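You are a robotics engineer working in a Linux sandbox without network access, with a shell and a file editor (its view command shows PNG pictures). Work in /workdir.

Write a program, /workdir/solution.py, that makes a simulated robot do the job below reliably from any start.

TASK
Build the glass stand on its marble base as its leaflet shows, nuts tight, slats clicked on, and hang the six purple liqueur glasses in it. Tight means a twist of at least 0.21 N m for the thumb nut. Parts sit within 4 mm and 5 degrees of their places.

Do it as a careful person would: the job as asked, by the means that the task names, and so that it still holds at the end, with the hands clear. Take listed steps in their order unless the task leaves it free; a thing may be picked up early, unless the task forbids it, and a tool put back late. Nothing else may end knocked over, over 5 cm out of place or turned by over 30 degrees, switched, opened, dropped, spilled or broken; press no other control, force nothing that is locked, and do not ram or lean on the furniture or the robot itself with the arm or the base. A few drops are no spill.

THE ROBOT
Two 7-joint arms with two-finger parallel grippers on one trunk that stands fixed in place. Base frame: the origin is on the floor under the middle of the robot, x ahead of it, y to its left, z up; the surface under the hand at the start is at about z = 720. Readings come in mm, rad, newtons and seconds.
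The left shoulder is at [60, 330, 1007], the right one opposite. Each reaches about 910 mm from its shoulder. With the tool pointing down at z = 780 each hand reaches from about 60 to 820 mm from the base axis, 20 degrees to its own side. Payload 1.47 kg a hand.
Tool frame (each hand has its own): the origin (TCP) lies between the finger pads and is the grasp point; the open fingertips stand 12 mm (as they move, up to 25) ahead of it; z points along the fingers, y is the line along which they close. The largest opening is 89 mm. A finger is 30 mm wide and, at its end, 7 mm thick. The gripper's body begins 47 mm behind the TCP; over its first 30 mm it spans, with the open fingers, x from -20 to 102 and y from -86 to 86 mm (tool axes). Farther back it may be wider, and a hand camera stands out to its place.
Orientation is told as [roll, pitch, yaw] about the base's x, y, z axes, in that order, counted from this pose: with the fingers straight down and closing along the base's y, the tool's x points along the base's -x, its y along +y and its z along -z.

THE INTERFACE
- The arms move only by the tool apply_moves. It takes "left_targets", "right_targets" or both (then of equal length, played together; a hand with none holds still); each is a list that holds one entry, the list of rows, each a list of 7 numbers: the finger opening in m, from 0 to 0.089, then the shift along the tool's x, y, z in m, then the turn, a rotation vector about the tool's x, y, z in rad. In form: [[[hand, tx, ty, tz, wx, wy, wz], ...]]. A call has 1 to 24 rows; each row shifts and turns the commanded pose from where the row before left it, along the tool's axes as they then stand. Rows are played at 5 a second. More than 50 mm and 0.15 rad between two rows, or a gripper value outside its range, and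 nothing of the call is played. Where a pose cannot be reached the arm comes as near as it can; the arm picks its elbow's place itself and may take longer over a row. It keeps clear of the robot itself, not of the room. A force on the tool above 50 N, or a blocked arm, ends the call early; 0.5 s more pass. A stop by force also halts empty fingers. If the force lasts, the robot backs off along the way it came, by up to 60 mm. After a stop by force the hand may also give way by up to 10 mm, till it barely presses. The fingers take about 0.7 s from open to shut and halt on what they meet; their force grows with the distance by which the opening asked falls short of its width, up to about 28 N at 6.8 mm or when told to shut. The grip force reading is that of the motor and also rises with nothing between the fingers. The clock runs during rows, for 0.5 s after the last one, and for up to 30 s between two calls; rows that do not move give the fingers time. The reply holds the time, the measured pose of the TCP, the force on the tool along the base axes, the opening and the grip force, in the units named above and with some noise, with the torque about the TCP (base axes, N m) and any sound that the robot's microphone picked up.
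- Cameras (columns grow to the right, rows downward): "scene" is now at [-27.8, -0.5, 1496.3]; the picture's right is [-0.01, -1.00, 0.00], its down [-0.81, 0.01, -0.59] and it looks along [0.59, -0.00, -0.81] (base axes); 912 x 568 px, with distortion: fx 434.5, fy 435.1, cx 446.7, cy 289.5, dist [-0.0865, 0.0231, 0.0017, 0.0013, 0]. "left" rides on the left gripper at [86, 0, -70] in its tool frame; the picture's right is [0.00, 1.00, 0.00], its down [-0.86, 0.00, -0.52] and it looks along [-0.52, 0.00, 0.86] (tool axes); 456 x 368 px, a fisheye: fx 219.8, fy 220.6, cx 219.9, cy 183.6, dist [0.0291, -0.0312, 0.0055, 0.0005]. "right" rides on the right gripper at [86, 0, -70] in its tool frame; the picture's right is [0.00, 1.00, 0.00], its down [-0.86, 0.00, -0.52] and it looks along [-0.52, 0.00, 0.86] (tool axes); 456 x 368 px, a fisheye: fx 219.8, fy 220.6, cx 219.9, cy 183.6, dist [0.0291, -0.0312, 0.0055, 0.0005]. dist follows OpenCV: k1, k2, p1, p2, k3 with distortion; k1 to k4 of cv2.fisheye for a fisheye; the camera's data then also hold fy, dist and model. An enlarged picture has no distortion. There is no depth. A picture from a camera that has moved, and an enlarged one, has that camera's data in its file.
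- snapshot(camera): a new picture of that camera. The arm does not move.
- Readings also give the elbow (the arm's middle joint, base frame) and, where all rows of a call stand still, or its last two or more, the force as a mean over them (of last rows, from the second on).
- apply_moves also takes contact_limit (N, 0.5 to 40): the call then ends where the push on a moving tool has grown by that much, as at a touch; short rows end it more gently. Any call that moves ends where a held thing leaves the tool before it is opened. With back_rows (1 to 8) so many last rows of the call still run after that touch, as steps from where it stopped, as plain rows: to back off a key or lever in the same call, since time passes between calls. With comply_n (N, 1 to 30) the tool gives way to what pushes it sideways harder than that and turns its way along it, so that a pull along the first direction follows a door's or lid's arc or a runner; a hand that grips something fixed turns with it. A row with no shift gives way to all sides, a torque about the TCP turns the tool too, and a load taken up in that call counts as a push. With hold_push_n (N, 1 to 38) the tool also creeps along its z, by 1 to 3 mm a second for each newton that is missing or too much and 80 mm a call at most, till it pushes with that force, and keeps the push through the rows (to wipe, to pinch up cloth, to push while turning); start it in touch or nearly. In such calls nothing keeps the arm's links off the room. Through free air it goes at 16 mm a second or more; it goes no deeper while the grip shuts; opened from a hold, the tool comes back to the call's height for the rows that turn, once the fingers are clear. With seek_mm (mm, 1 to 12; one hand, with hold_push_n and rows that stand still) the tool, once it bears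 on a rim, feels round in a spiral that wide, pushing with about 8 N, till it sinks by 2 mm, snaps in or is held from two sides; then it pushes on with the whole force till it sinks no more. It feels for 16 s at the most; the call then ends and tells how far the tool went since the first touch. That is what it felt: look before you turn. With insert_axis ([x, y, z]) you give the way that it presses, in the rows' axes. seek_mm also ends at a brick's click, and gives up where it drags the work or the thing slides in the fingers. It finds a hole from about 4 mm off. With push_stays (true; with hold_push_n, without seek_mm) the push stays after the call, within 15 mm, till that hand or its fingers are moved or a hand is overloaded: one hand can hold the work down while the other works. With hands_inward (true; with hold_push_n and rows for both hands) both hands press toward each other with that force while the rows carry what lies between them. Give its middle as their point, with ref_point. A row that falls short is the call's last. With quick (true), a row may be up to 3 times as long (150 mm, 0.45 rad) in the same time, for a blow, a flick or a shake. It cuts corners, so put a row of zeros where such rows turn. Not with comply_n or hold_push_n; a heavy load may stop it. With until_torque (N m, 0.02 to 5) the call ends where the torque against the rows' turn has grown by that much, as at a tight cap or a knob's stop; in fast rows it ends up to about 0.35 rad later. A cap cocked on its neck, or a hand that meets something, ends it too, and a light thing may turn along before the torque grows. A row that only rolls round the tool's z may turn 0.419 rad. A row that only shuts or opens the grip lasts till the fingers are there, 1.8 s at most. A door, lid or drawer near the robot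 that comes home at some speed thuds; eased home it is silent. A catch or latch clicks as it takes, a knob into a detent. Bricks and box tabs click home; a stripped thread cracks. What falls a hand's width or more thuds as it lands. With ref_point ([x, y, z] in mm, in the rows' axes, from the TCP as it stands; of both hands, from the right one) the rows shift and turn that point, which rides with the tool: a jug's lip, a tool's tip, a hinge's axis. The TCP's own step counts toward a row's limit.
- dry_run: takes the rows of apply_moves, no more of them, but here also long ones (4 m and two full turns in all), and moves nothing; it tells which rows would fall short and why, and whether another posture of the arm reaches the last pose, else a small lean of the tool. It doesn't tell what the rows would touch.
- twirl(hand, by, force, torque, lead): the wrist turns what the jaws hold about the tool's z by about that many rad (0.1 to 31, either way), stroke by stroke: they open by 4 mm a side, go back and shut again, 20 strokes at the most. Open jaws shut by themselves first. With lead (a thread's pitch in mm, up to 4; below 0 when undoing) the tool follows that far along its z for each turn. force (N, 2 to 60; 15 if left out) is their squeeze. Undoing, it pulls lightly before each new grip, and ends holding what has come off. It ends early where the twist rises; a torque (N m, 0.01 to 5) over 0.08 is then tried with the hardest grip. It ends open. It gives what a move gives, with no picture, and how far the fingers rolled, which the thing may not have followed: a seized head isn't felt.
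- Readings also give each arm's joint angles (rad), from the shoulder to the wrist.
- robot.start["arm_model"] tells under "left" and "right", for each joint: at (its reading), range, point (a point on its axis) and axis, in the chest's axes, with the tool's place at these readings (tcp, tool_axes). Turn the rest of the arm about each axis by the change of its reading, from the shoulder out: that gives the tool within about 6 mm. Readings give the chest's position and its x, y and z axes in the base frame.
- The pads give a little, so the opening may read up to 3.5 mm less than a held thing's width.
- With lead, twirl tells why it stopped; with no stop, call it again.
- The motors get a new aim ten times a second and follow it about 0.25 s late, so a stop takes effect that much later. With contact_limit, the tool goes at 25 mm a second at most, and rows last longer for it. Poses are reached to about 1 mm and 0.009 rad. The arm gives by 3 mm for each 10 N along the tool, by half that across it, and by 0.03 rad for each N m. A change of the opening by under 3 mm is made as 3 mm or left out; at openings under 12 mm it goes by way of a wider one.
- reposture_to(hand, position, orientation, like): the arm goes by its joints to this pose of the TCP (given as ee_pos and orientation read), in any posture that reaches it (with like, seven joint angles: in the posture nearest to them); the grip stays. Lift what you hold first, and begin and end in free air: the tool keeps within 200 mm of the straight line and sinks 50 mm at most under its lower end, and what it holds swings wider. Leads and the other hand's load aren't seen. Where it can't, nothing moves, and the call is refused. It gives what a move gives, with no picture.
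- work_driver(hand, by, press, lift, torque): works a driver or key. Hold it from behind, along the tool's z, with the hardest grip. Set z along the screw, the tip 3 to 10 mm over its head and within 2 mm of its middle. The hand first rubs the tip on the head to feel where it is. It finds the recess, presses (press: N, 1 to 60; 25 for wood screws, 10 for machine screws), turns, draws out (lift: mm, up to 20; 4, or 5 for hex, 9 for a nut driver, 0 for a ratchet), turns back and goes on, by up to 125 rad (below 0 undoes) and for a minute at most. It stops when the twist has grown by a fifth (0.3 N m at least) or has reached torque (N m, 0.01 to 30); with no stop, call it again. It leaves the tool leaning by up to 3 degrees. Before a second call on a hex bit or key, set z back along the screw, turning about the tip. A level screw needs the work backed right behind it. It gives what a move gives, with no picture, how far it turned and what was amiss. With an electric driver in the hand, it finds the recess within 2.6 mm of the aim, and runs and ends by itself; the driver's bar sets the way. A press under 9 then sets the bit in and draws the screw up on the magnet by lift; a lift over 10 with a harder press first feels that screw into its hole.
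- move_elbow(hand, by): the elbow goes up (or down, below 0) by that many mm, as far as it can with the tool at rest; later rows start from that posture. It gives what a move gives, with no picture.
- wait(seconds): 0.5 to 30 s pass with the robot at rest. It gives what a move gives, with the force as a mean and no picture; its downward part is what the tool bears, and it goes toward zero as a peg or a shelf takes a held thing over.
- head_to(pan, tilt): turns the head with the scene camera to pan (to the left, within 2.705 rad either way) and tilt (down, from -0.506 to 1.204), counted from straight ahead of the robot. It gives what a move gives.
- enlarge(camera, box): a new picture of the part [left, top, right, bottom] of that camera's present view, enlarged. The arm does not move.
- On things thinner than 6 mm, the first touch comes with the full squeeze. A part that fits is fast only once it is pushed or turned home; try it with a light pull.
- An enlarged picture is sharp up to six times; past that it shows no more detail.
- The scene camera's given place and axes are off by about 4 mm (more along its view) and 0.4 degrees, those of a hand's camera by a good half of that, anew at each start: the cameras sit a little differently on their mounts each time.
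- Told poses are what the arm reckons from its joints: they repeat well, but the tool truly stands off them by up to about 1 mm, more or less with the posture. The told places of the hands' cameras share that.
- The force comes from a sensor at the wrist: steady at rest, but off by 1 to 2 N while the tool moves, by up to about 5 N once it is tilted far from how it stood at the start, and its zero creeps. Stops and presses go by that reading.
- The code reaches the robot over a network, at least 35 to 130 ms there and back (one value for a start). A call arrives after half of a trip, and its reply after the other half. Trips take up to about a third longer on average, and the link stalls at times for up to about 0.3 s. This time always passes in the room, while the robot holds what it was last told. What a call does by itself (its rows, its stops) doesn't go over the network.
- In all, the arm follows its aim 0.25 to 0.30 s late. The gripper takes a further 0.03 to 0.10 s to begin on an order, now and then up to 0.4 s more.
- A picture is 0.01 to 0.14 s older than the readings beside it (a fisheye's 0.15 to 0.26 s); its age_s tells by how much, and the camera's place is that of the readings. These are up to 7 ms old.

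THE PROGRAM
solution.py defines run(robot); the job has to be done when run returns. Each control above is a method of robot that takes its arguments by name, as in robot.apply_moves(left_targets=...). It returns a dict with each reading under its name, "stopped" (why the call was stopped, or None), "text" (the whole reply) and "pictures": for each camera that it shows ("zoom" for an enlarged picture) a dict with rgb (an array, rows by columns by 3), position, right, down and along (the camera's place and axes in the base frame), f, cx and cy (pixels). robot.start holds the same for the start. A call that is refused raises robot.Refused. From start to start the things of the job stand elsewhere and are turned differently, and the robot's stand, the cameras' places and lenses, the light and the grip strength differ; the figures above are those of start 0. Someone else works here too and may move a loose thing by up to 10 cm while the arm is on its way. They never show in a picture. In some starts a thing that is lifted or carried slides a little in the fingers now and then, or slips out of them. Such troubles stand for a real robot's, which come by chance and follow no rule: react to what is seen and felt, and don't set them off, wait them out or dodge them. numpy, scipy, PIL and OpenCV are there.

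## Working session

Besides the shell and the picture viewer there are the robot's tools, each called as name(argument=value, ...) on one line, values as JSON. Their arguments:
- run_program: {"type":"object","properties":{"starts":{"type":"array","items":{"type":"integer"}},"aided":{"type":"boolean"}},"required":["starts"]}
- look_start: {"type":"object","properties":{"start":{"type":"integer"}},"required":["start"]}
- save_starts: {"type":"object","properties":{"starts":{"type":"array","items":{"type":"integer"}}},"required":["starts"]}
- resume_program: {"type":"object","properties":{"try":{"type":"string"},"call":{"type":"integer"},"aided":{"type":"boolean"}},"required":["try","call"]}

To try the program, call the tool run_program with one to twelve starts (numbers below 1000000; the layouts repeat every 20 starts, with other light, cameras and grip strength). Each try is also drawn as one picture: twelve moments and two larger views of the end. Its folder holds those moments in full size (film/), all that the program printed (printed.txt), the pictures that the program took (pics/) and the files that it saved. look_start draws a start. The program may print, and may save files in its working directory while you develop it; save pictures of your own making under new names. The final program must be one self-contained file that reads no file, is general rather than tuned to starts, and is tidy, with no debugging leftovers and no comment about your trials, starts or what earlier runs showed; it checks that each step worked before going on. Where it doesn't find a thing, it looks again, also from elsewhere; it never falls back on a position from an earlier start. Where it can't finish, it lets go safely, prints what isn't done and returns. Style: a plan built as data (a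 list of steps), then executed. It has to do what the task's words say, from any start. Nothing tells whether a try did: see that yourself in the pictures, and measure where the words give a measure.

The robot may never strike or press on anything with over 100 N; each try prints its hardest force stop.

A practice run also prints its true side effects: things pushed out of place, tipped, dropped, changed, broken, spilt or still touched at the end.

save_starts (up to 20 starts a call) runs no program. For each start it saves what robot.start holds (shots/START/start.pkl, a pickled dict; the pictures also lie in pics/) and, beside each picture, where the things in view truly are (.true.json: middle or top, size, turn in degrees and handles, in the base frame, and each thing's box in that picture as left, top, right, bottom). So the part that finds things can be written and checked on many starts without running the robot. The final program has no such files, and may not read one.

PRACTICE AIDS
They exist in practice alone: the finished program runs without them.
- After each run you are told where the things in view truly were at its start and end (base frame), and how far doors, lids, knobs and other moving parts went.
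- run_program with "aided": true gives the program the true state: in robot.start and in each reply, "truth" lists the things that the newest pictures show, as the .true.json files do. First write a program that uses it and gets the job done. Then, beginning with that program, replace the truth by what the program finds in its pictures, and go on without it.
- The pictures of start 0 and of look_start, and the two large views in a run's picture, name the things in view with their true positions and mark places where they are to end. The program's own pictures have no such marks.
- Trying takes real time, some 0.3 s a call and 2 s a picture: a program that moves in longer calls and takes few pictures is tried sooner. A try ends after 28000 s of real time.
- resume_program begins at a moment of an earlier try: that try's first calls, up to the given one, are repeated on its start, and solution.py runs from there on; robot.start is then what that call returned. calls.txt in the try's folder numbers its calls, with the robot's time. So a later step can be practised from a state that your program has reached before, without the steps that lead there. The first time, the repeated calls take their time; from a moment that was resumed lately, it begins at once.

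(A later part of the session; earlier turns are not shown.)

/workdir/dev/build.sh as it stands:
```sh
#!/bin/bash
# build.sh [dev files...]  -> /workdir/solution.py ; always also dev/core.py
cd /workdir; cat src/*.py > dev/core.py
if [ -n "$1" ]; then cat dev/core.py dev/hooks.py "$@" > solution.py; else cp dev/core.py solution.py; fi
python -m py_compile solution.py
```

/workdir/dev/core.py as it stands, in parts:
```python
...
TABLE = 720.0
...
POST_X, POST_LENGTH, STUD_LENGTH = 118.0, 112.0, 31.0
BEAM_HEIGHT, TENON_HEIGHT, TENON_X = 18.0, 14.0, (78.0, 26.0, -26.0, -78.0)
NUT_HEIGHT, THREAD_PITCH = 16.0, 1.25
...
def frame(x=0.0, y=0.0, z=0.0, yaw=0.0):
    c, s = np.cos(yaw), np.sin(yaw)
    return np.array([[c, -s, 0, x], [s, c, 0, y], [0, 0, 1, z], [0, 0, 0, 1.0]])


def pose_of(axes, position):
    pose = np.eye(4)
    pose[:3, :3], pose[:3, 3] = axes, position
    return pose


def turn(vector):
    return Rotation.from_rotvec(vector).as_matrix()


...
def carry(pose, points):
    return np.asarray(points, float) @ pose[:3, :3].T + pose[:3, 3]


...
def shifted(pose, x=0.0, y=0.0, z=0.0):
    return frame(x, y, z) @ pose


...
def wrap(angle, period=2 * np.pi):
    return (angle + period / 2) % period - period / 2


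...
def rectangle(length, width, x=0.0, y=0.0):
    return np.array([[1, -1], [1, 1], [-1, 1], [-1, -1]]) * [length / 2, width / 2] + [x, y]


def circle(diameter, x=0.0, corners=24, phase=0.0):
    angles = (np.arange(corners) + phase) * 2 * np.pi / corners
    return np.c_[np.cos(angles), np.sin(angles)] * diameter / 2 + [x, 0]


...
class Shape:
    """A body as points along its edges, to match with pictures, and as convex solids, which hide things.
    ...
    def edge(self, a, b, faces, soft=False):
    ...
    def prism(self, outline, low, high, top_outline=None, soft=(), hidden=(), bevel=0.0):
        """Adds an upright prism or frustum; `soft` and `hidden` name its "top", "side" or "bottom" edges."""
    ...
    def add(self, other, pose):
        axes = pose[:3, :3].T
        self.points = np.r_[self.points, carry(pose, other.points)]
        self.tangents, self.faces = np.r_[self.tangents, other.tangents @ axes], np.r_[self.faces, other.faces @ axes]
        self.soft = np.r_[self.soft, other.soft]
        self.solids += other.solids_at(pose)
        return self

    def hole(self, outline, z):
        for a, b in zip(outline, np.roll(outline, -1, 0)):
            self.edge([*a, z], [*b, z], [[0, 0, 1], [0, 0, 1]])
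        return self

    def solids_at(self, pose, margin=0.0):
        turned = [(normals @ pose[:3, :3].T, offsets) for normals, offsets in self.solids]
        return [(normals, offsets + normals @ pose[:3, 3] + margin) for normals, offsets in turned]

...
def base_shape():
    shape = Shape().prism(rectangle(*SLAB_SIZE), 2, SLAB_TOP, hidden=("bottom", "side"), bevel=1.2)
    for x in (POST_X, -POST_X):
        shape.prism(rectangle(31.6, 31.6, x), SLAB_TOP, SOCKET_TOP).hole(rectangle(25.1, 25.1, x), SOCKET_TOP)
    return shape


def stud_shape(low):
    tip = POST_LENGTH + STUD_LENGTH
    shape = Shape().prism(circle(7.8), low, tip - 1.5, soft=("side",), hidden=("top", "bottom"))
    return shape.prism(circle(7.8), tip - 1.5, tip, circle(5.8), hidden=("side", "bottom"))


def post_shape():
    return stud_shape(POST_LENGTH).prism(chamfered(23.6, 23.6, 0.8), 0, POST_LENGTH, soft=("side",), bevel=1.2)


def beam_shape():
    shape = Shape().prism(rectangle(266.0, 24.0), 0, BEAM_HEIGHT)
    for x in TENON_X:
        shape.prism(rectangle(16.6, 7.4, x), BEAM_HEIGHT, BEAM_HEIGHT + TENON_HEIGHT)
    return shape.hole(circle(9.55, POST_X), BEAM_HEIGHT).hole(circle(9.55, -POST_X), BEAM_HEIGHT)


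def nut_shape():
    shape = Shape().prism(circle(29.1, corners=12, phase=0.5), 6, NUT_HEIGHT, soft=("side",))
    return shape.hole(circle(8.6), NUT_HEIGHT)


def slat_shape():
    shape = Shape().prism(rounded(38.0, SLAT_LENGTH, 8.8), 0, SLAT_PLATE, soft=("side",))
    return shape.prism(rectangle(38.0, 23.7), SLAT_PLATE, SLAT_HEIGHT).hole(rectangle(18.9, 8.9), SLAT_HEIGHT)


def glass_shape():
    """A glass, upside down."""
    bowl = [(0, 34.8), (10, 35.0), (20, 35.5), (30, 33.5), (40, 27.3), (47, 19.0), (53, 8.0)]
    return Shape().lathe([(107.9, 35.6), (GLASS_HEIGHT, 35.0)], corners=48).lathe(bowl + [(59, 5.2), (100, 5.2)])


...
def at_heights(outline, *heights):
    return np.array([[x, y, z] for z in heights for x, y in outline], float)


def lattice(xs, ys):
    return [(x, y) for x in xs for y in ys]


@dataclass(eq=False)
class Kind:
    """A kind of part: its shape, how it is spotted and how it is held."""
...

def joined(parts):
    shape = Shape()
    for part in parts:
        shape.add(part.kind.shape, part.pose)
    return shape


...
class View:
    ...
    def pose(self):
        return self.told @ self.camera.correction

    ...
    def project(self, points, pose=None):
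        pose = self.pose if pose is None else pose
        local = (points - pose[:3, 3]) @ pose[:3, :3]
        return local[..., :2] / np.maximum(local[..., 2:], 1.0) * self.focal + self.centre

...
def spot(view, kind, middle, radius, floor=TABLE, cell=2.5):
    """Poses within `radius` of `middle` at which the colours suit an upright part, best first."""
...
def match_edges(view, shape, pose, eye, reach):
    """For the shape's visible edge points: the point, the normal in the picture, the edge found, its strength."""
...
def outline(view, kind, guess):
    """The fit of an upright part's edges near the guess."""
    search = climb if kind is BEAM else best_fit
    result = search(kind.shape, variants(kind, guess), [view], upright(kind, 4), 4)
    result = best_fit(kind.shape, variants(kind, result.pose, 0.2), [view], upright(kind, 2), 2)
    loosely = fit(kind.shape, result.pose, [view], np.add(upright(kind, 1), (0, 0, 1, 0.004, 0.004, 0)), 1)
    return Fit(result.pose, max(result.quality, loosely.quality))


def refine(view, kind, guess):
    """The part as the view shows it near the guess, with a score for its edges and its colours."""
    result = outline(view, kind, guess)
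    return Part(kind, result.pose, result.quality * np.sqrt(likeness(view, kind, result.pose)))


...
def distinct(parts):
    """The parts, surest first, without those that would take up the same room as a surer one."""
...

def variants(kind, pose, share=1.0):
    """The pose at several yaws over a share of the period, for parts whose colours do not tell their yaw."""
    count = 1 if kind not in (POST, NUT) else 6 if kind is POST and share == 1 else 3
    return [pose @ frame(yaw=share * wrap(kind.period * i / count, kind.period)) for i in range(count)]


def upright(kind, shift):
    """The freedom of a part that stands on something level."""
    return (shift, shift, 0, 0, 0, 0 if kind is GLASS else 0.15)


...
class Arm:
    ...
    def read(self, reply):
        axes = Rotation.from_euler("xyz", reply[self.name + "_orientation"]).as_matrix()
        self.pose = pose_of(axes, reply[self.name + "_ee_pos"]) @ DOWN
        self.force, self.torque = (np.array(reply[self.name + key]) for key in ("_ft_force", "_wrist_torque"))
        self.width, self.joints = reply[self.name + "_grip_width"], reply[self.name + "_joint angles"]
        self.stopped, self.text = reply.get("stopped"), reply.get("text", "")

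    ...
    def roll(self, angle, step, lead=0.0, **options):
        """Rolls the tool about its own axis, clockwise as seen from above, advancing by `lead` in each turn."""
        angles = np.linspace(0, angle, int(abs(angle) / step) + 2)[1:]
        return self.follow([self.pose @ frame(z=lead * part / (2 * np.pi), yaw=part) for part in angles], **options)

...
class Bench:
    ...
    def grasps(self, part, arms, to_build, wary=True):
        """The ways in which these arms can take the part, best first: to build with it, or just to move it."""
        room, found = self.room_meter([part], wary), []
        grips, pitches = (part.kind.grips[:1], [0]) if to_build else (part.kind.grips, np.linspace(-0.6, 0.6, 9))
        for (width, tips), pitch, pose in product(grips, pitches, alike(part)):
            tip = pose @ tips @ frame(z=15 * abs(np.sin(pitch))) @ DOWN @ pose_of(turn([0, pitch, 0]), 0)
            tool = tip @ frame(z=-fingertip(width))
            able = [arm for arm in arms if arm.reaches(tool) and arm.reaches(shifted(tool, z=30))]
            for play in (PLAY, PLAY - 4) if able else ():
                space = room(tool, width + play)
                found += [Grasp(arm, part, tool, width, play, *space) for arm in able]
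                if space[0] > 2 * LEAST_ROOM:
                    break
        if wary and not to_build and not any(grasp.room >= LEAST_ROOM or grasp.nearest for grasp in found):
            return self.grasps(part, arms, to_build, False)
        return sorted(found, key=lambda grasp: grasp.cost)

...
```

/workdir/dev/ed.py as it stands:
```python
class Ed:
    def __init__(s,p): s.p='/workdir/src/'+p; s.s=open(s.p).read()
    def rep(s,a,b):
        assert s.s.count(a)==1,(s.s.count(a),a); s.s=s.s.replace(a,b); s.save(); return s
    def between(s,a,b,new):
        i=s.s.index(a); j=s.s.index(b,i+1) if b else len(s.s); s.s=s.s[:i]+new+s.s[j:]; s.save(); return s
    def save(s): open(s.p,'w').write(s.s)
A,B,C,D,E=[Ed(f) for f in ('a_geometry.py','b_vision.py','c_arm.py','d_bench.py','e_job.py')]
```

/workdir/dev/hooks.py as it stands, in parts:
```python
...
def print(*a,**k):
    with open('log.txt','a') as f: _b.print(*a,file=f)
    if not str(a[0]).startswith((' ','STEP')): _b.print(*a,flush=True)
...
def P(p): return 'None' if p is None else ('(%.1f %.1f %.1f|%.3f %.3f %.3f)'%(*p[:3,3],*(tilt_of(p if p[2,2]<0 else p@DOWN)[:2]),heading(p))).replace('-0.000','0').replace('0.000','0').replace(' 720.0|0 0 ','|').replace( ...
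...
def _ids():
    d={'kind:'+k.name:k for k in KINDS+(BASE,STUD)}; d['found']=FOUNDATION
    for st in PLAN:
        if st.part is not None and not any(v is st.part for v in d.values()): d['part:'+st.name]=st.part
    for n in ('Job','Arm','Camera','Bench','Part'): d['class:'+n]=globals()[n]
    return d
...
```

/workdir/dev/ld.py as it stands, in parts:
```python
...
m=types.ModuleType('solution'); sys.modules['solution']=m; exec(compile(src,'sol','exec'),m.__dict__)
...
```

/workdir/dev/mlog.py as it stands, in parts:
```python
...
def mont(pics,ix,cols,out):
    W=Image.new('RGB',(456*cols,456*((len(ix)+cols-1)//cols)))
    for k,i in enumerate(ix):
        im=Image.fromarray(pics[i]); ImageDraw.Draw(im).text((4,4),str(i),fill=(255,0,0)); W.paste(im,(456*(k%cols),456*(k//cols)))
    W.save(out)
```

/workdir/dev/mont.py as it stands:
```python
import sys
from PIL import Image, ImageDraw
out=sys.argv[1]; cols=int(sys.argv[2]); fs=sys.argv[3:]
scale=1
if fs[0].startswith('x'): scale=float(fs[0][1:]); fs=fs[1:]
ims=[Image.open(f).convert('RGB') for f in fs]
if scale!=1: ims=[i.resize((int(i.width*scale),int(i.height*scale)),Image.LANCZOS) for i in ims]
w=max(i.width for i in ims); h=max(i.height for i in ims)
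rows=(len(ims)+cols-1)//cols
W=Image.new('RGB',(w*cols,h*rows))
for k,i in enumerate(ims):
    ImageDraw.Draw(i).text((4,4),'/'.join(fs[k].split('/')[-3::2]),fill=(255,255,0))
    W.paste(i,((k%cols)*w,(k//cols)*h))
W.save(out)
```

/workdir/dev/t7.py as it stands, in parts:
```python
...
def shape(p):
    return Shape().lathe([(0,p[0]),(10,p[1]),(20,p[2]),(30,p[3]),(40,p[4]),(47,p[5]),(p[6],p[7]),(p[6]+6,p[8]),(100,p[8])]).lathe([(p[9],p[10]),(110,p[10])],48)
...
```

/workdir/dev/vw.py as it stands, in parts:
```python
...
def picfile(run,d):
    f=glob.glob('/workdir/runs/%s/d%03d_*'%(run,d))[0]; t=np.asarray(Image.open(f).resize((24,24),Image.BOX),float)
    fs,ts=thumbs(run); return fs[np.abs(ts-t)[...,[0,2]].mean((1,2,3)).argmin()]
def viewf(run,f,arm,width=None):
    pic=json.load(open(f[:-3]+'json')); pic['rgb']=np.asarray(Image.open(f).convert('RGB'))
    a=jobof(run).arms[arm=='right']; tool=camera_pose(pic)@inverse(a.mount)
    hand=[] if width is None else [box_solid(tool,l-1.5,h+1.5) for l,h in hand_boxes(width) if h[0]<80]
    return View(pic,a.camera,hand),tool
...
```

View /tmp/m.png

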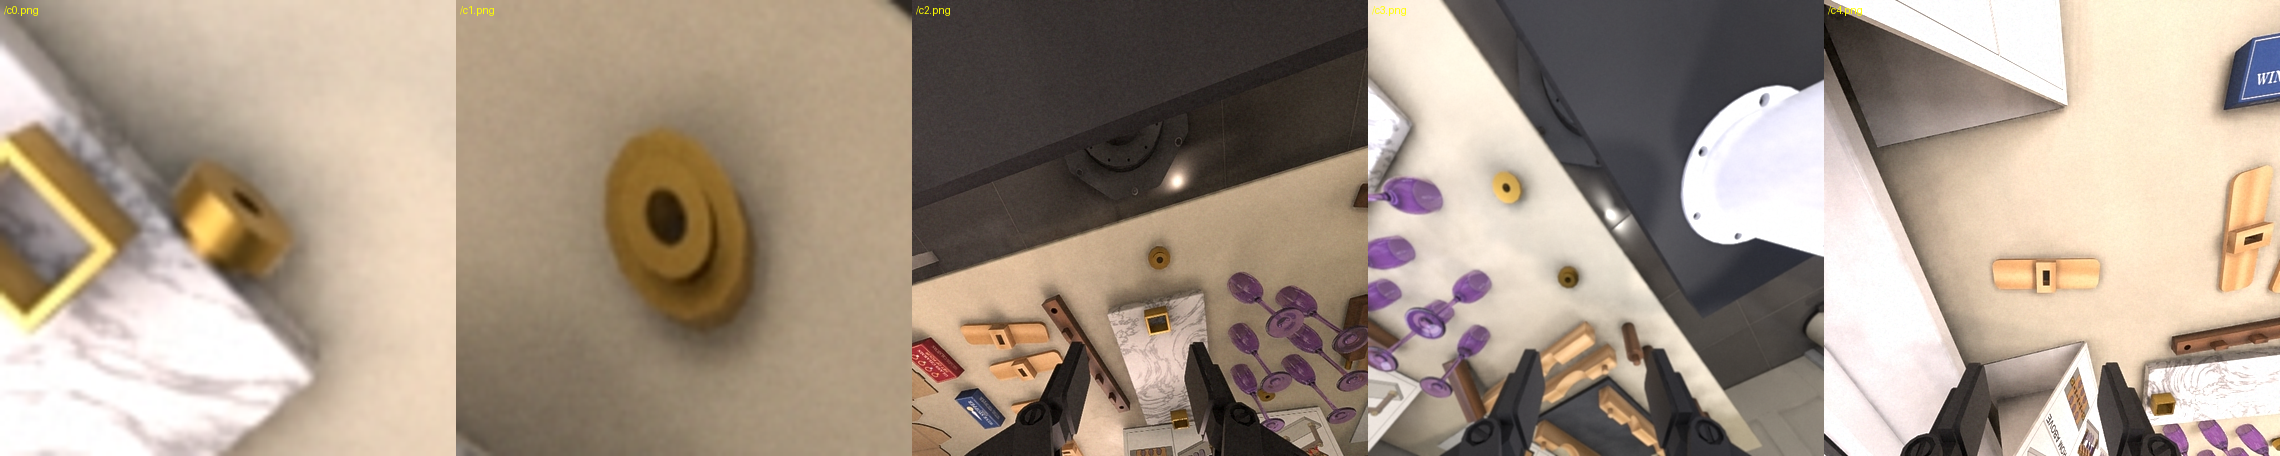

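View /tmp/m2.png

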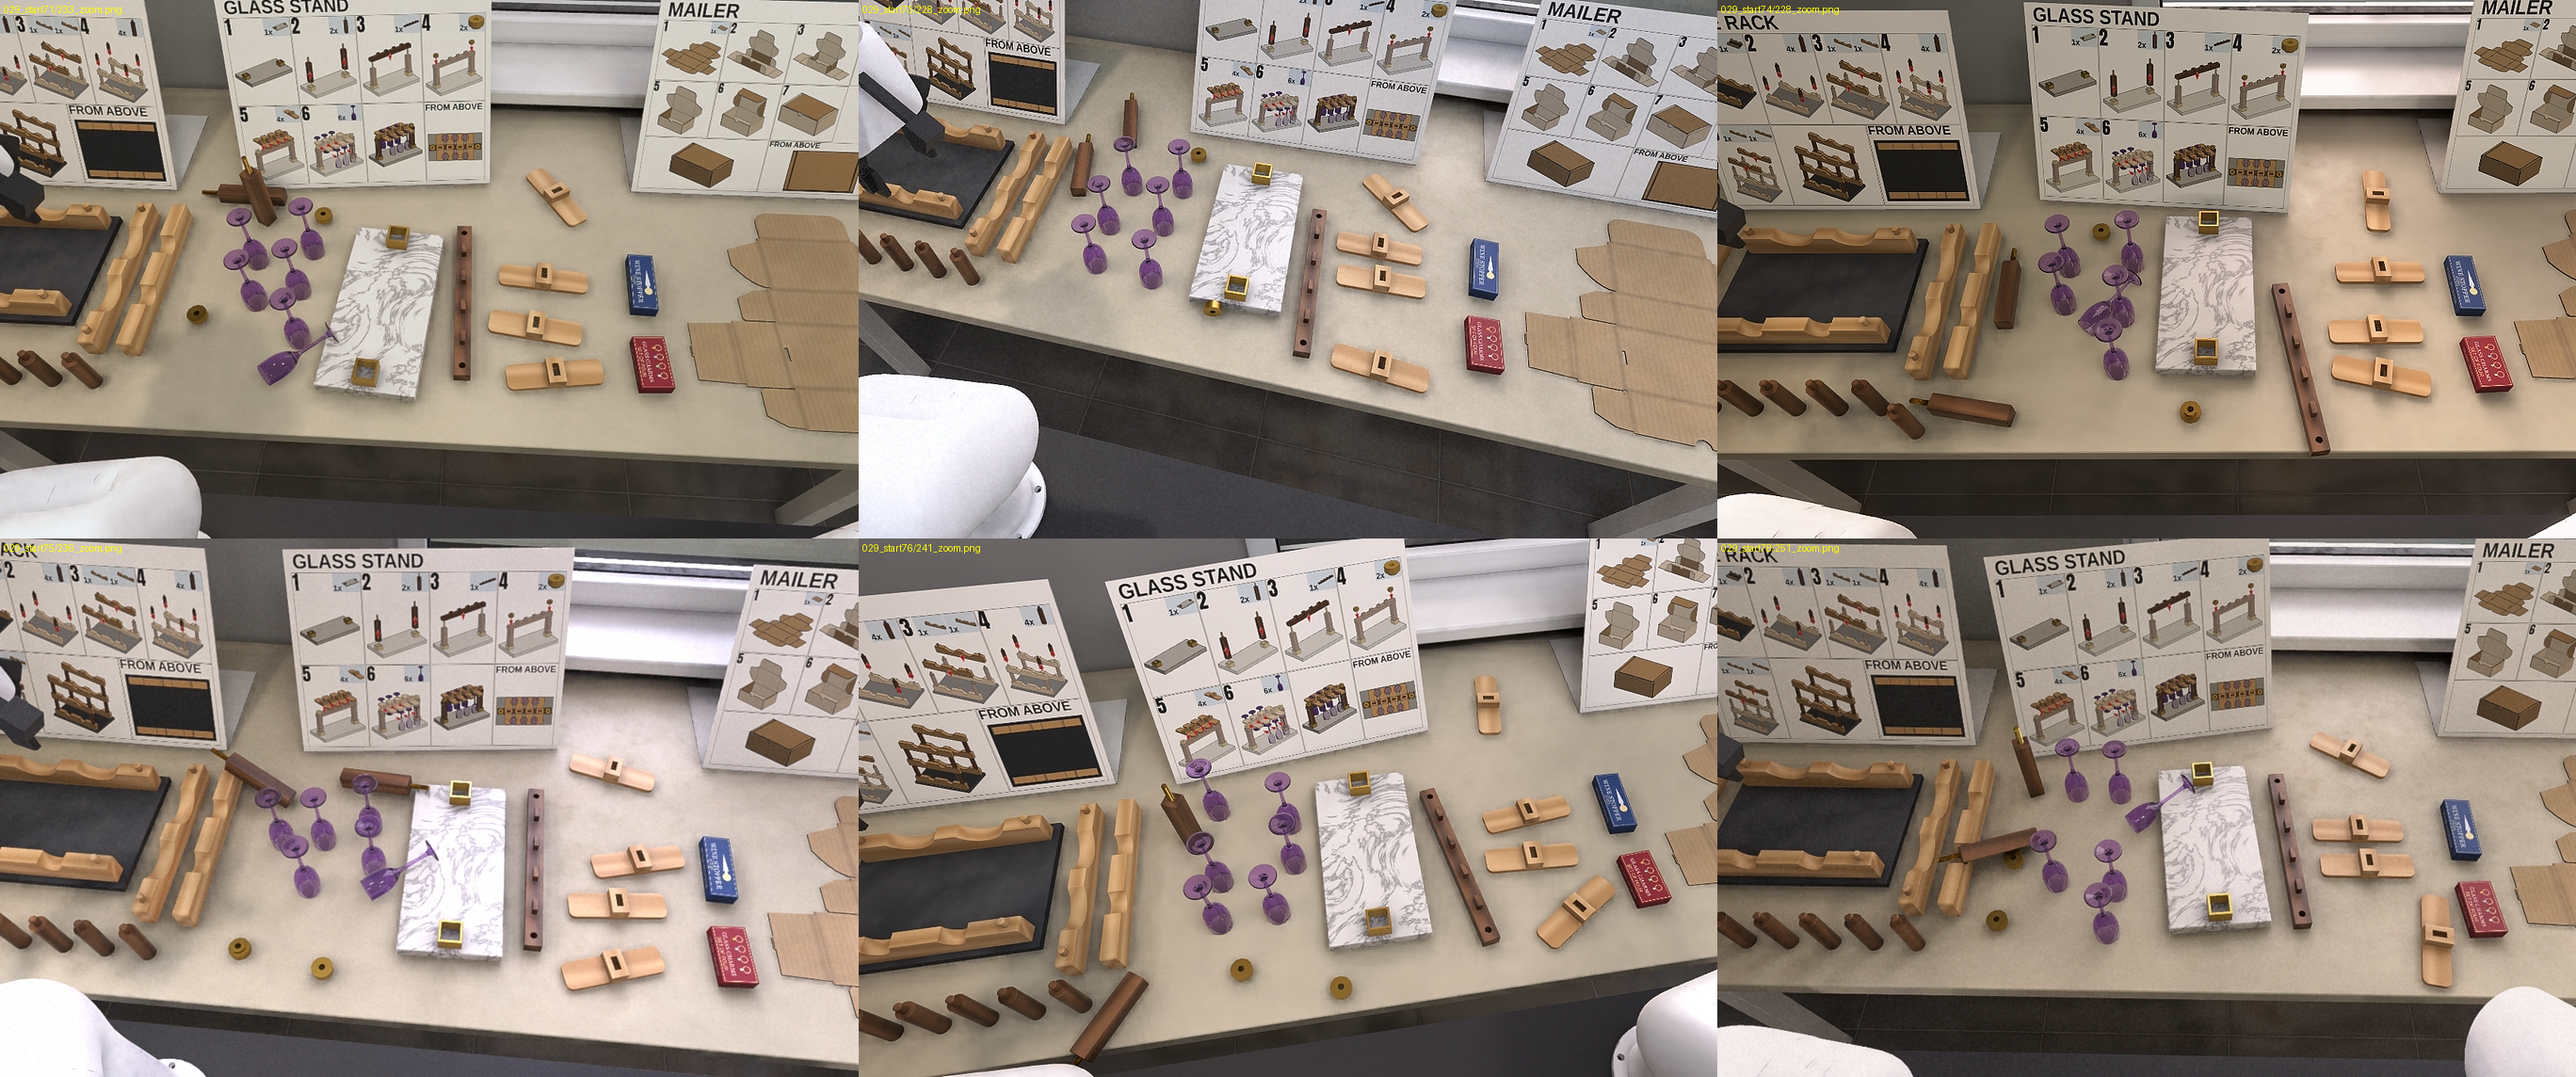

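```bash
cd /workdir/dev; cat > /tmp/e.py <<'E'
from ed import *
A.rep('''def pose_of(axes''','''def pitched(angle):
    return pose_of(turn([0, angle, 0]), 0)


def pose_of(axes''')
A.rep('''    def hole(self, outline, z):
        for a, b in zip(outline, np.roll(outline, -1, 0)):
            self.edge([*a, z], [*b, z], [[0, 0, 1], [0, 0, 1]])''','''    def hole(self, outline, z, facing=1):
        for a, b in zip(outline, np.roll(outline, -1, 0)):
            self.edge([*a, z], [*b, z], [[0, 0, facing]] * 2)''')
A.rep('''    return shape.hole(circle(8.6), NUT_HEIGHT)''','''    shape.prism(circle(17.0), 0, 6, soft=("side",), hidden=("top",))
    return shape.hole(circle(8.6), NUT_HEIGHT).hole(circle(8.6), 0, -1)''')
A.between('''@dataclass(eq=False)
class Kind:''','''def joined(parts)''','''def yawed(period, count):
    return [(wrap(period * i / count, period), 0) for i in range(count)]


@dataclass(eq=False)
class Kind:
    """A kind of part in one way of resting: its shape, how it is spotted and how it is held."""
    name: str
    count: int
    shape: Shape
    period: float              # the yaw after which it looks the same
    yaws: int                  # so many yaws are tried within that period
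    probes: list               # (colour, weight, points); a negative weight means "not this colour"
    doubts: tuple = ((0, 0),)  # the turns, as (yaw, pitch), that only its edges tell apart
    sure: float = 0.55         # a find counts from this score on
    grips: tuple = ()          # (width, pose of the point between the fingertips), to build with it or to right it
    spare_grips: tuple = ()    # further ones, only to move it
    righted: object = None     # if it has fallen over, what a quarter turn makes of it, as a part in its frame

    @cached_property
    def height(self):
        return self.shape.points[:, 2].max()

    @cached_property
    def radius(self):
        return np.linalg.norm(self.shape.cloud[:, :2], axis=1).max()

    @cached_property
    def upright(self):
        return self.righted.kind.upright if self.righted else self

    def toppled(self, name, *looks, **holds):
        """This kind, tipped over so that its top points along x."""
        points = carry(pitched(np.pi / 2), self.shape.points)
        low, high = points.min(0), points.max(0)
        rest = frame(-(low[0] + high[0]) / 2, 0, -low[2]) @ pitched(np.pi / 2)
        return Kind(name, self.count, Shape().add(self.shape, rest), *looks, self.sure, **holds, righted=Part(self, rest))


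@dataclass(eq=False)
class Part:
    kind: Kind
    pose: np.ndarray
    quality: float = 1.0

    @property
    def cloud(self):
        return carry(self.pose, self.kind.shape.cloud)

    def solids(self, margin=0.0):
        return self.kind.shape.solids_at(self.pose, margin)

    def within(self, pose):
        """The part, given in a frame that has this pose."""
        return Part(self.kind, pose @ self.pose, self.quality)


def slanted(width, xs, z, slants):
    """Grips that lean toward a fallen part's top; with a slant below 0, the camera is on the low side."""
    return [(width, frame(x, 0, z) @ pitched(abs(slant)) @ frame(yaw=np.pi * (slant < 0))) for x in xs for slant in slants]


def level(width, xs, z):
    return [(width, frame(x, 0, z, yaw)) for x in xs for yaw in (0, np.pi)]


BASE = Kind("base", 1, base_shape(), np.pi, 90, [
    ("brass", 1, at_heights(np.r_[rectangle(28, 28, POST_X), rectangle(28, 28, -POST_X)], 38)),
    ("marble", 1, at_heights(lattice((-130, -65, 0, 65, 130), (-60, -30, 30, 60)), 20)),
    ("marble", -0.5, at_heights(lattice((-100, -30, 30, 100), (-82, 82)), 20))])
POST = Kind("post", 2, post_shape(), np.pi / 2, 1, [
    ("walnut", 1, at_heights(circle(17, corners=4), 10, 35, 60, 85, 108)),
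    ("brass", 1, at_heights([(0, 0)], 120, 126, 132, 138)),
    ("walnut", -0.3, at_heights(circle(44, corners=8), 112))], yawed(np.pi / 2, 6), grips=[(24, frame(z=85))])
BEAM = Kind("beam", 1, beam_shape(), np.pi, 120, [
    ("walnut", 1, at_heights(lattice(np.linspace(-128, 128, 9), (-7, 7)), 18)),
    ("walnut", -0.5, at_heights(lattice((-125, -60, 0, 60, 125), (-22, 22)), 10)),
    ("walnut", -0.3, at_heights(lattice((-142, 142), (0,)), 10)),
    ("dark", 0.3, at_heights(lattice((-POST_X, POST_X), (0,)), 18))],
    grips=[(24, frame(z=4))], spare_grips=[(24, frame(z=12.8)), (7.4, frame(TENON_X[1], 0, 23.5))])
NUT = Kind("nut", 2, nut_shape(), np.pi / 6, 1, [
    ("brass", 1, at_heights(circle(21, corners=10), 16)),
    ("brass", -0.7, at_heights(circle(42, corners=10), 12))], yawed(np.pi / 6, 3), 0.5, [(28, frame(z=6))])
SLAT = Kind("slat", 4, slat_shape(), np.pi, 36, [
    ("beech", 1, at_heights(lattice((-13, 13), (-60, -42, -24, 24, 42, 60)), 7)),
    ("beech", -0.5, at_heights(lattice((-27, 27), (-55, -30, 30, 55)), 4)),
    ("beech", -0.3, at_heights(lattice((-8, 8), (-76, 76)), 4)),
    ("dark", 0.5, at_heights(lattice((-5, 0, 5), (0,)), 21))],
    grips=[(24, frame(z=9.5))], spare_grips=[(38, frame(z=3, yaw=np.pi / 2))])
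GLASS = Kind("glass", 6, glass_shape(), np.pi / 12, 1, [
    ("purple", 1, at_heights(circle(29, corners=12), 109)),
    ("purple", 0.7, at_heights(circle(16, corners=4), 15, 35)),
    ("purple", -0.5, at_heights(circle(44, corners=12), 109))], sure=0.4, grips=[(36, frame(z=99))])
KINDS = (POST, BEAM, NUT, SLAT, GLASS)
STUD = Kind("stud", 2, stud_shape(POST_LENGTH + BEAM_HEIGHT + 1), np.pi / 12, 1, [])

LYING_POST = POST.toppled("lying post", 2 * np.pi, 72, [
    ("walnut", 1, at_heights(lattice(range(-65, 40, 20), (-6, 6)), 24)),
    ("brass", 0.6, at_heights(lattice((50, 56, 62, 68), (0,)), 15)),
    ("walnut", -0.5, at_heights(lattice((-55, -15, 25), (-25, 25)) + [(-86, 0), (58, -12), (58, 12)], 12))],
    [(0, pitch) for pitch in (0, -0.14, -0.28, -0.42, 0.14)],
    grips=slanted(24, (10, -20), 14, (0.8, 0.5, -0.5)), spare_grips=level(24, (-10, -45, 25), 10))
LYING_GLASS = GLASS.toppled("lying glass", 2 * np.pi, 48, [
    ("purple", 1, at_heights(lattice((-48, -36, -24), (-9, 0, 9)), 22)),
    ("purple", 0.5, at_heights(lattice((0, 15, 30, 45, 54), (0,)), 20)),
    ("purple", -0.5, at_heights(lattice((15, 35), (-14, 14)) + [(-68, 0), (-35, -28), (-35, 28)], 18))],
    [(0, pitch) for pitch in (0, -0.11, -0.22)],
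    grips=slanted(35, (-37,), 14.5, (0.9, -0.6)), spare_grips=level(35, (-35,), 8))
LYING_NUT = NUT.toppled("lying nut", 2 * np.pi, 1, [
    ("brass", 1, at_heights(lattice((-2, 2), (-5, 0, 5)), 16)),
    ("brass", -0.7, at_heights(circle(46, corners=10), 12))],
    [(yaw, pitch) for yaw, _ in yawed(2 * np.pi, 12) for pitch in (0, -0.77)],
    grips=slanted(28, (3,), 14, (0.9, -0.65)), spare_grips=level(28, (3,), 6))
UPTURNED_NUT = LYING_NUT.toppled("upturned nut", NUT.period, 1, [
    ("brass", 1, at_heights(circle(21, corners=10), 10)),
    ("brass", -0.7, at_heights(circle(42, corners=10), 6))],
    NUT.doubts, grips=slanted(28, (-3,), 8.5, (-0.47,)), spare_grips=level(28, (0,), 2.5))
FALLEN = (LYING_POST, LYING_GLASS, LYING_NUT, UPTURNED_NUT)


''')
B.between('''def variants(kind''','''def upright(kind''','''def variants(kind, pose, share=1.0):
    """The pose at the turns that the part's colours do not tell apart, or at a share of these turns."""
    poses = [pose @ frame(yaw=share * yaw) @ pitched(share * pitch) for yaw, pitch in kind.doubts]
    return [shifted(pose, z=TABLE - Part(kind, pose).cloud[:, 2].min()) for pose in poses] if kind.righted else poses


''')
B.rep("search = climb if kind is BEAM else best_fit","search = climb if kind in (BEAM, LYING_POST, LYING_GLASS) else best_fit")
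B.rep("variants(kind, result.pose, 0.2)","variants(kind, result.pose, 0.25)")
D.rep("part.kind.grips[:1], [0]) if to_build else (part.kind.grips, np","part.kind.grips, [0]) if to_build else ([*part.kind.grips, *part.kind.spare_grips], np")
D.rep("pose_of(turn([0, pitch, 0]), 0)","pitched(pitch)")
E
PYTHONPATH=. python /tmp/e.py; sed -i 's/for k in KINDS+(BASE,STUD)/for k in KINDS+FALLEN+(BASE,STUD)/' hooks.py; ./build.sh dev/none.py
cat > t22.py <<'E'
from vw import *
import time,os
fs=[]
def go(run,v,mid,rad,kinds):
    t=time.time()
    allp=[refine(v,k,g) for k in kinds for g in spot(v,k,mid,rad)]
    ps=distinct([p for p in allp if p.quality>p.kind.sure])
    print(run,'%.1fs'%(time.time()-t),' | '.join('%s %s %.2f'%(p.kind.name,P(p.pose),p.quality) for p in ps if p.kind.righted),'  rejected:',' '.join('%s%.0f'%(p.kind.name[-4:],100*p.quality) for p in allp if p.kind.righted and p not in ps and p.quality>.3))
    im=v.rgb.copy()
    for p in ps:
        if p.kind.righted:
            for u in v.project(carry(p.pose,match_edges(v,p.kind.shape,p.pose,v.pose,3)[0])): cv2.circle(im,tuple(np.round(u*16).astype(int)),6,(0,255,0),-1,cv2.LINE_AA,4)
    f='/tmp/c%d.png'%len(fs); Image.fromarray(im).save(f); fs.append(f)
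for s,d in ((71,17),(73,17),(73,21),(73,25),(74,21),(75,21),(71,40),(74,44),(75,45),(78,45),(74,25),(75,25),(76,21),(78,21),(75,17)):
    run='029_start%d'%s; f=picfile(run,d); 
    arm=[l.split()[1] for l in open('/workdir/runs/%s/log.txt'%run).read().split('update d%d '%d)[0].split('\n') if l.startswith('   grasp ')][-1]
    v,tool=viewf(run,f,arm,60); go('%d/%d'%(s,d),v,tool[:3,3],190,(POST,NUT,GLASS)+FALLEN)
os.system('python mont.py /tmp/m.png 5 '+' '.join(fs))
E
python t22.py
```

```text
71/17 16.5s lying post (660.8 392.5|1.531) 0.89 | lying nut (602.4 431.4|-2.875) 0.77   rejected: post38 post40 post39 post32 lass39 lass38 lass38 lass37 lass34 lass35 lass30 lass31 lass31 lass33  nut70  nut36  nut34  nut35  nut70
73/17 17.1s lying post (629.2 438.9 721.2|-.008 .034 0.232) 0.99 | lying glass (437.3 275.6 733.0|-0.198 0.149 -2.214) 0.41   rejected: post32 post66 post39 post35 post46 lass65 lass44 lass66 lass47 lass49 lass39 lass34 lass37 lass40 lass40 lass32 lass31 lass34  nut65  nut35  nut67
73/21 12.4s lying post (629.0 438.4 721.2|-.009 .034 0.246) 0.96 | lying post (760.4 393.4 722.5|0.010 -.034 0.289) 0.90   rejected: post61 post63 post41 lass33 lass32  nut62  nut66
73/25 17.6s lying glass (536.1 374.8 734.4|0.202 -0.187 0.824) 0.78 | lying nut (392.0 136.9|-2.998) 0.67   rejected: post36 post39 post36 post47 post52 lass62 lass48 lass79 lass44 lass49 lass45 lass33 lass46 lass35 lass33 lass38 lass35  nut45  nut46  nut46
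74/21 14.6s lying post (508.8 287.9|0.046) 0.98 | lying post (307.6 318.9 721.2|-.035 .006 1.412) 0.79   rejected: post50 post64 lass49 lass40 lass56 lass37 lass55 lass50 lass36 lass35 lass34 lass35 lass34 lass32  nut51  nut37  nut44
75/21 14.3s lying post (565.8 138.1 727.5|-0.104 .014 -1.701) 0.99 | lying post (549.0 347.9 744.4|0.328 -0.121 1.216) 0.77   rejected: post65 post49 post32 post38 post33 lass31
71/40 17.1s lying glass (355.8 235.4 727.1|-0.112 -.080 -0.952) 0.90   rejected: post31 post35 lass47 lass70 lass43 lass34 lass41 lass31 lass34 lass30  nut82  nut70
74/44 15.4s lying post (508.8 286.6 722.5|0.001 -.035 .035) 0.91 | upturned nut (304.3 11.1|0.188) 0.77 | lying post (307.4 318.6 721.2|-.035 .006 1.411) 0.71   rejected: post44 post61 post35 post35 lass50 lass40 lass62 lass44 lass55 lass42 lass36 lass39 lass41 lass44 lass36 lass33 lass36 lass37 lass36  nut53  nut31  nut31
75/45 12.1s upturned nut (273.4 298.3|-.015) 0.73   rejected: post32 lass66 lass56 lass61 lass54 lass51 lass49 lass53 lass40 lass38  nut58  nut61  nut32  nut37  nut67
78/45 14.5s lying glass (536.3 45.6 731.5|-0.176 -0.131 -0.931) 0.93 | lying post (448.4 297.1 737.3|0.214 0.119 2.076) 0.79 | lying glass (634.4 172.0 731.5|-0.220 -.008 -1.532) 0.46   rejected: post51 post40 lass46 lass34 lass48 lass35 lass33 lass36 lass32 lass34  nut54  nut62  nut38  nut39  nut59  nut43
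74/25 17.2s lying nut (377.1 -20.3|-1.844) 0.69 | lying post (451.6 -128.9 737.3|-.002 0.245 -3.132) 0.61 | lying glass (444.3 179.9 725.6|-.061 .091 -2.551) 0.50   rejected: post54 post51 post44 post37 lass77 lass71 lass61 lass42 lass33 lass33 lass41 lass37 lass34 lass31 lass46  nut61  nut54  nut79  nut80  nut30  nut33
75/25 12.6s    rejected: post33 lass61 lass53 lass31 lass30  nut59  nut65  nut56  nut68
76/21 14.7s lying post (225.8 337.2|2.540) 0.89   rejected: post61 post49 post49 post38 post32 post31 lass45 lass32 lass35 lass37 lass32 lass33  nut55  nut61  nut54  nut72
78/21 14.3s lying post (445.8 295.1 737.3|0.217 0.114 2.053) 0.77 | lying nut (642.8 291.0|2.267) 0.74   rejected: post38 lass33 lass31 lass30 lass33 lass37 lass32  nut62  nut61  nut42  nut54  nut30
75/17 14.0s lying post (564.3 139.1 727.5|-0.104 .014 -1.702) 0.93 | lying nut (531.0 405.8|2.967) 0.82   rejected: post31 post35 post65 post40 lass35 lass35 lass34 lass34 lass33
```

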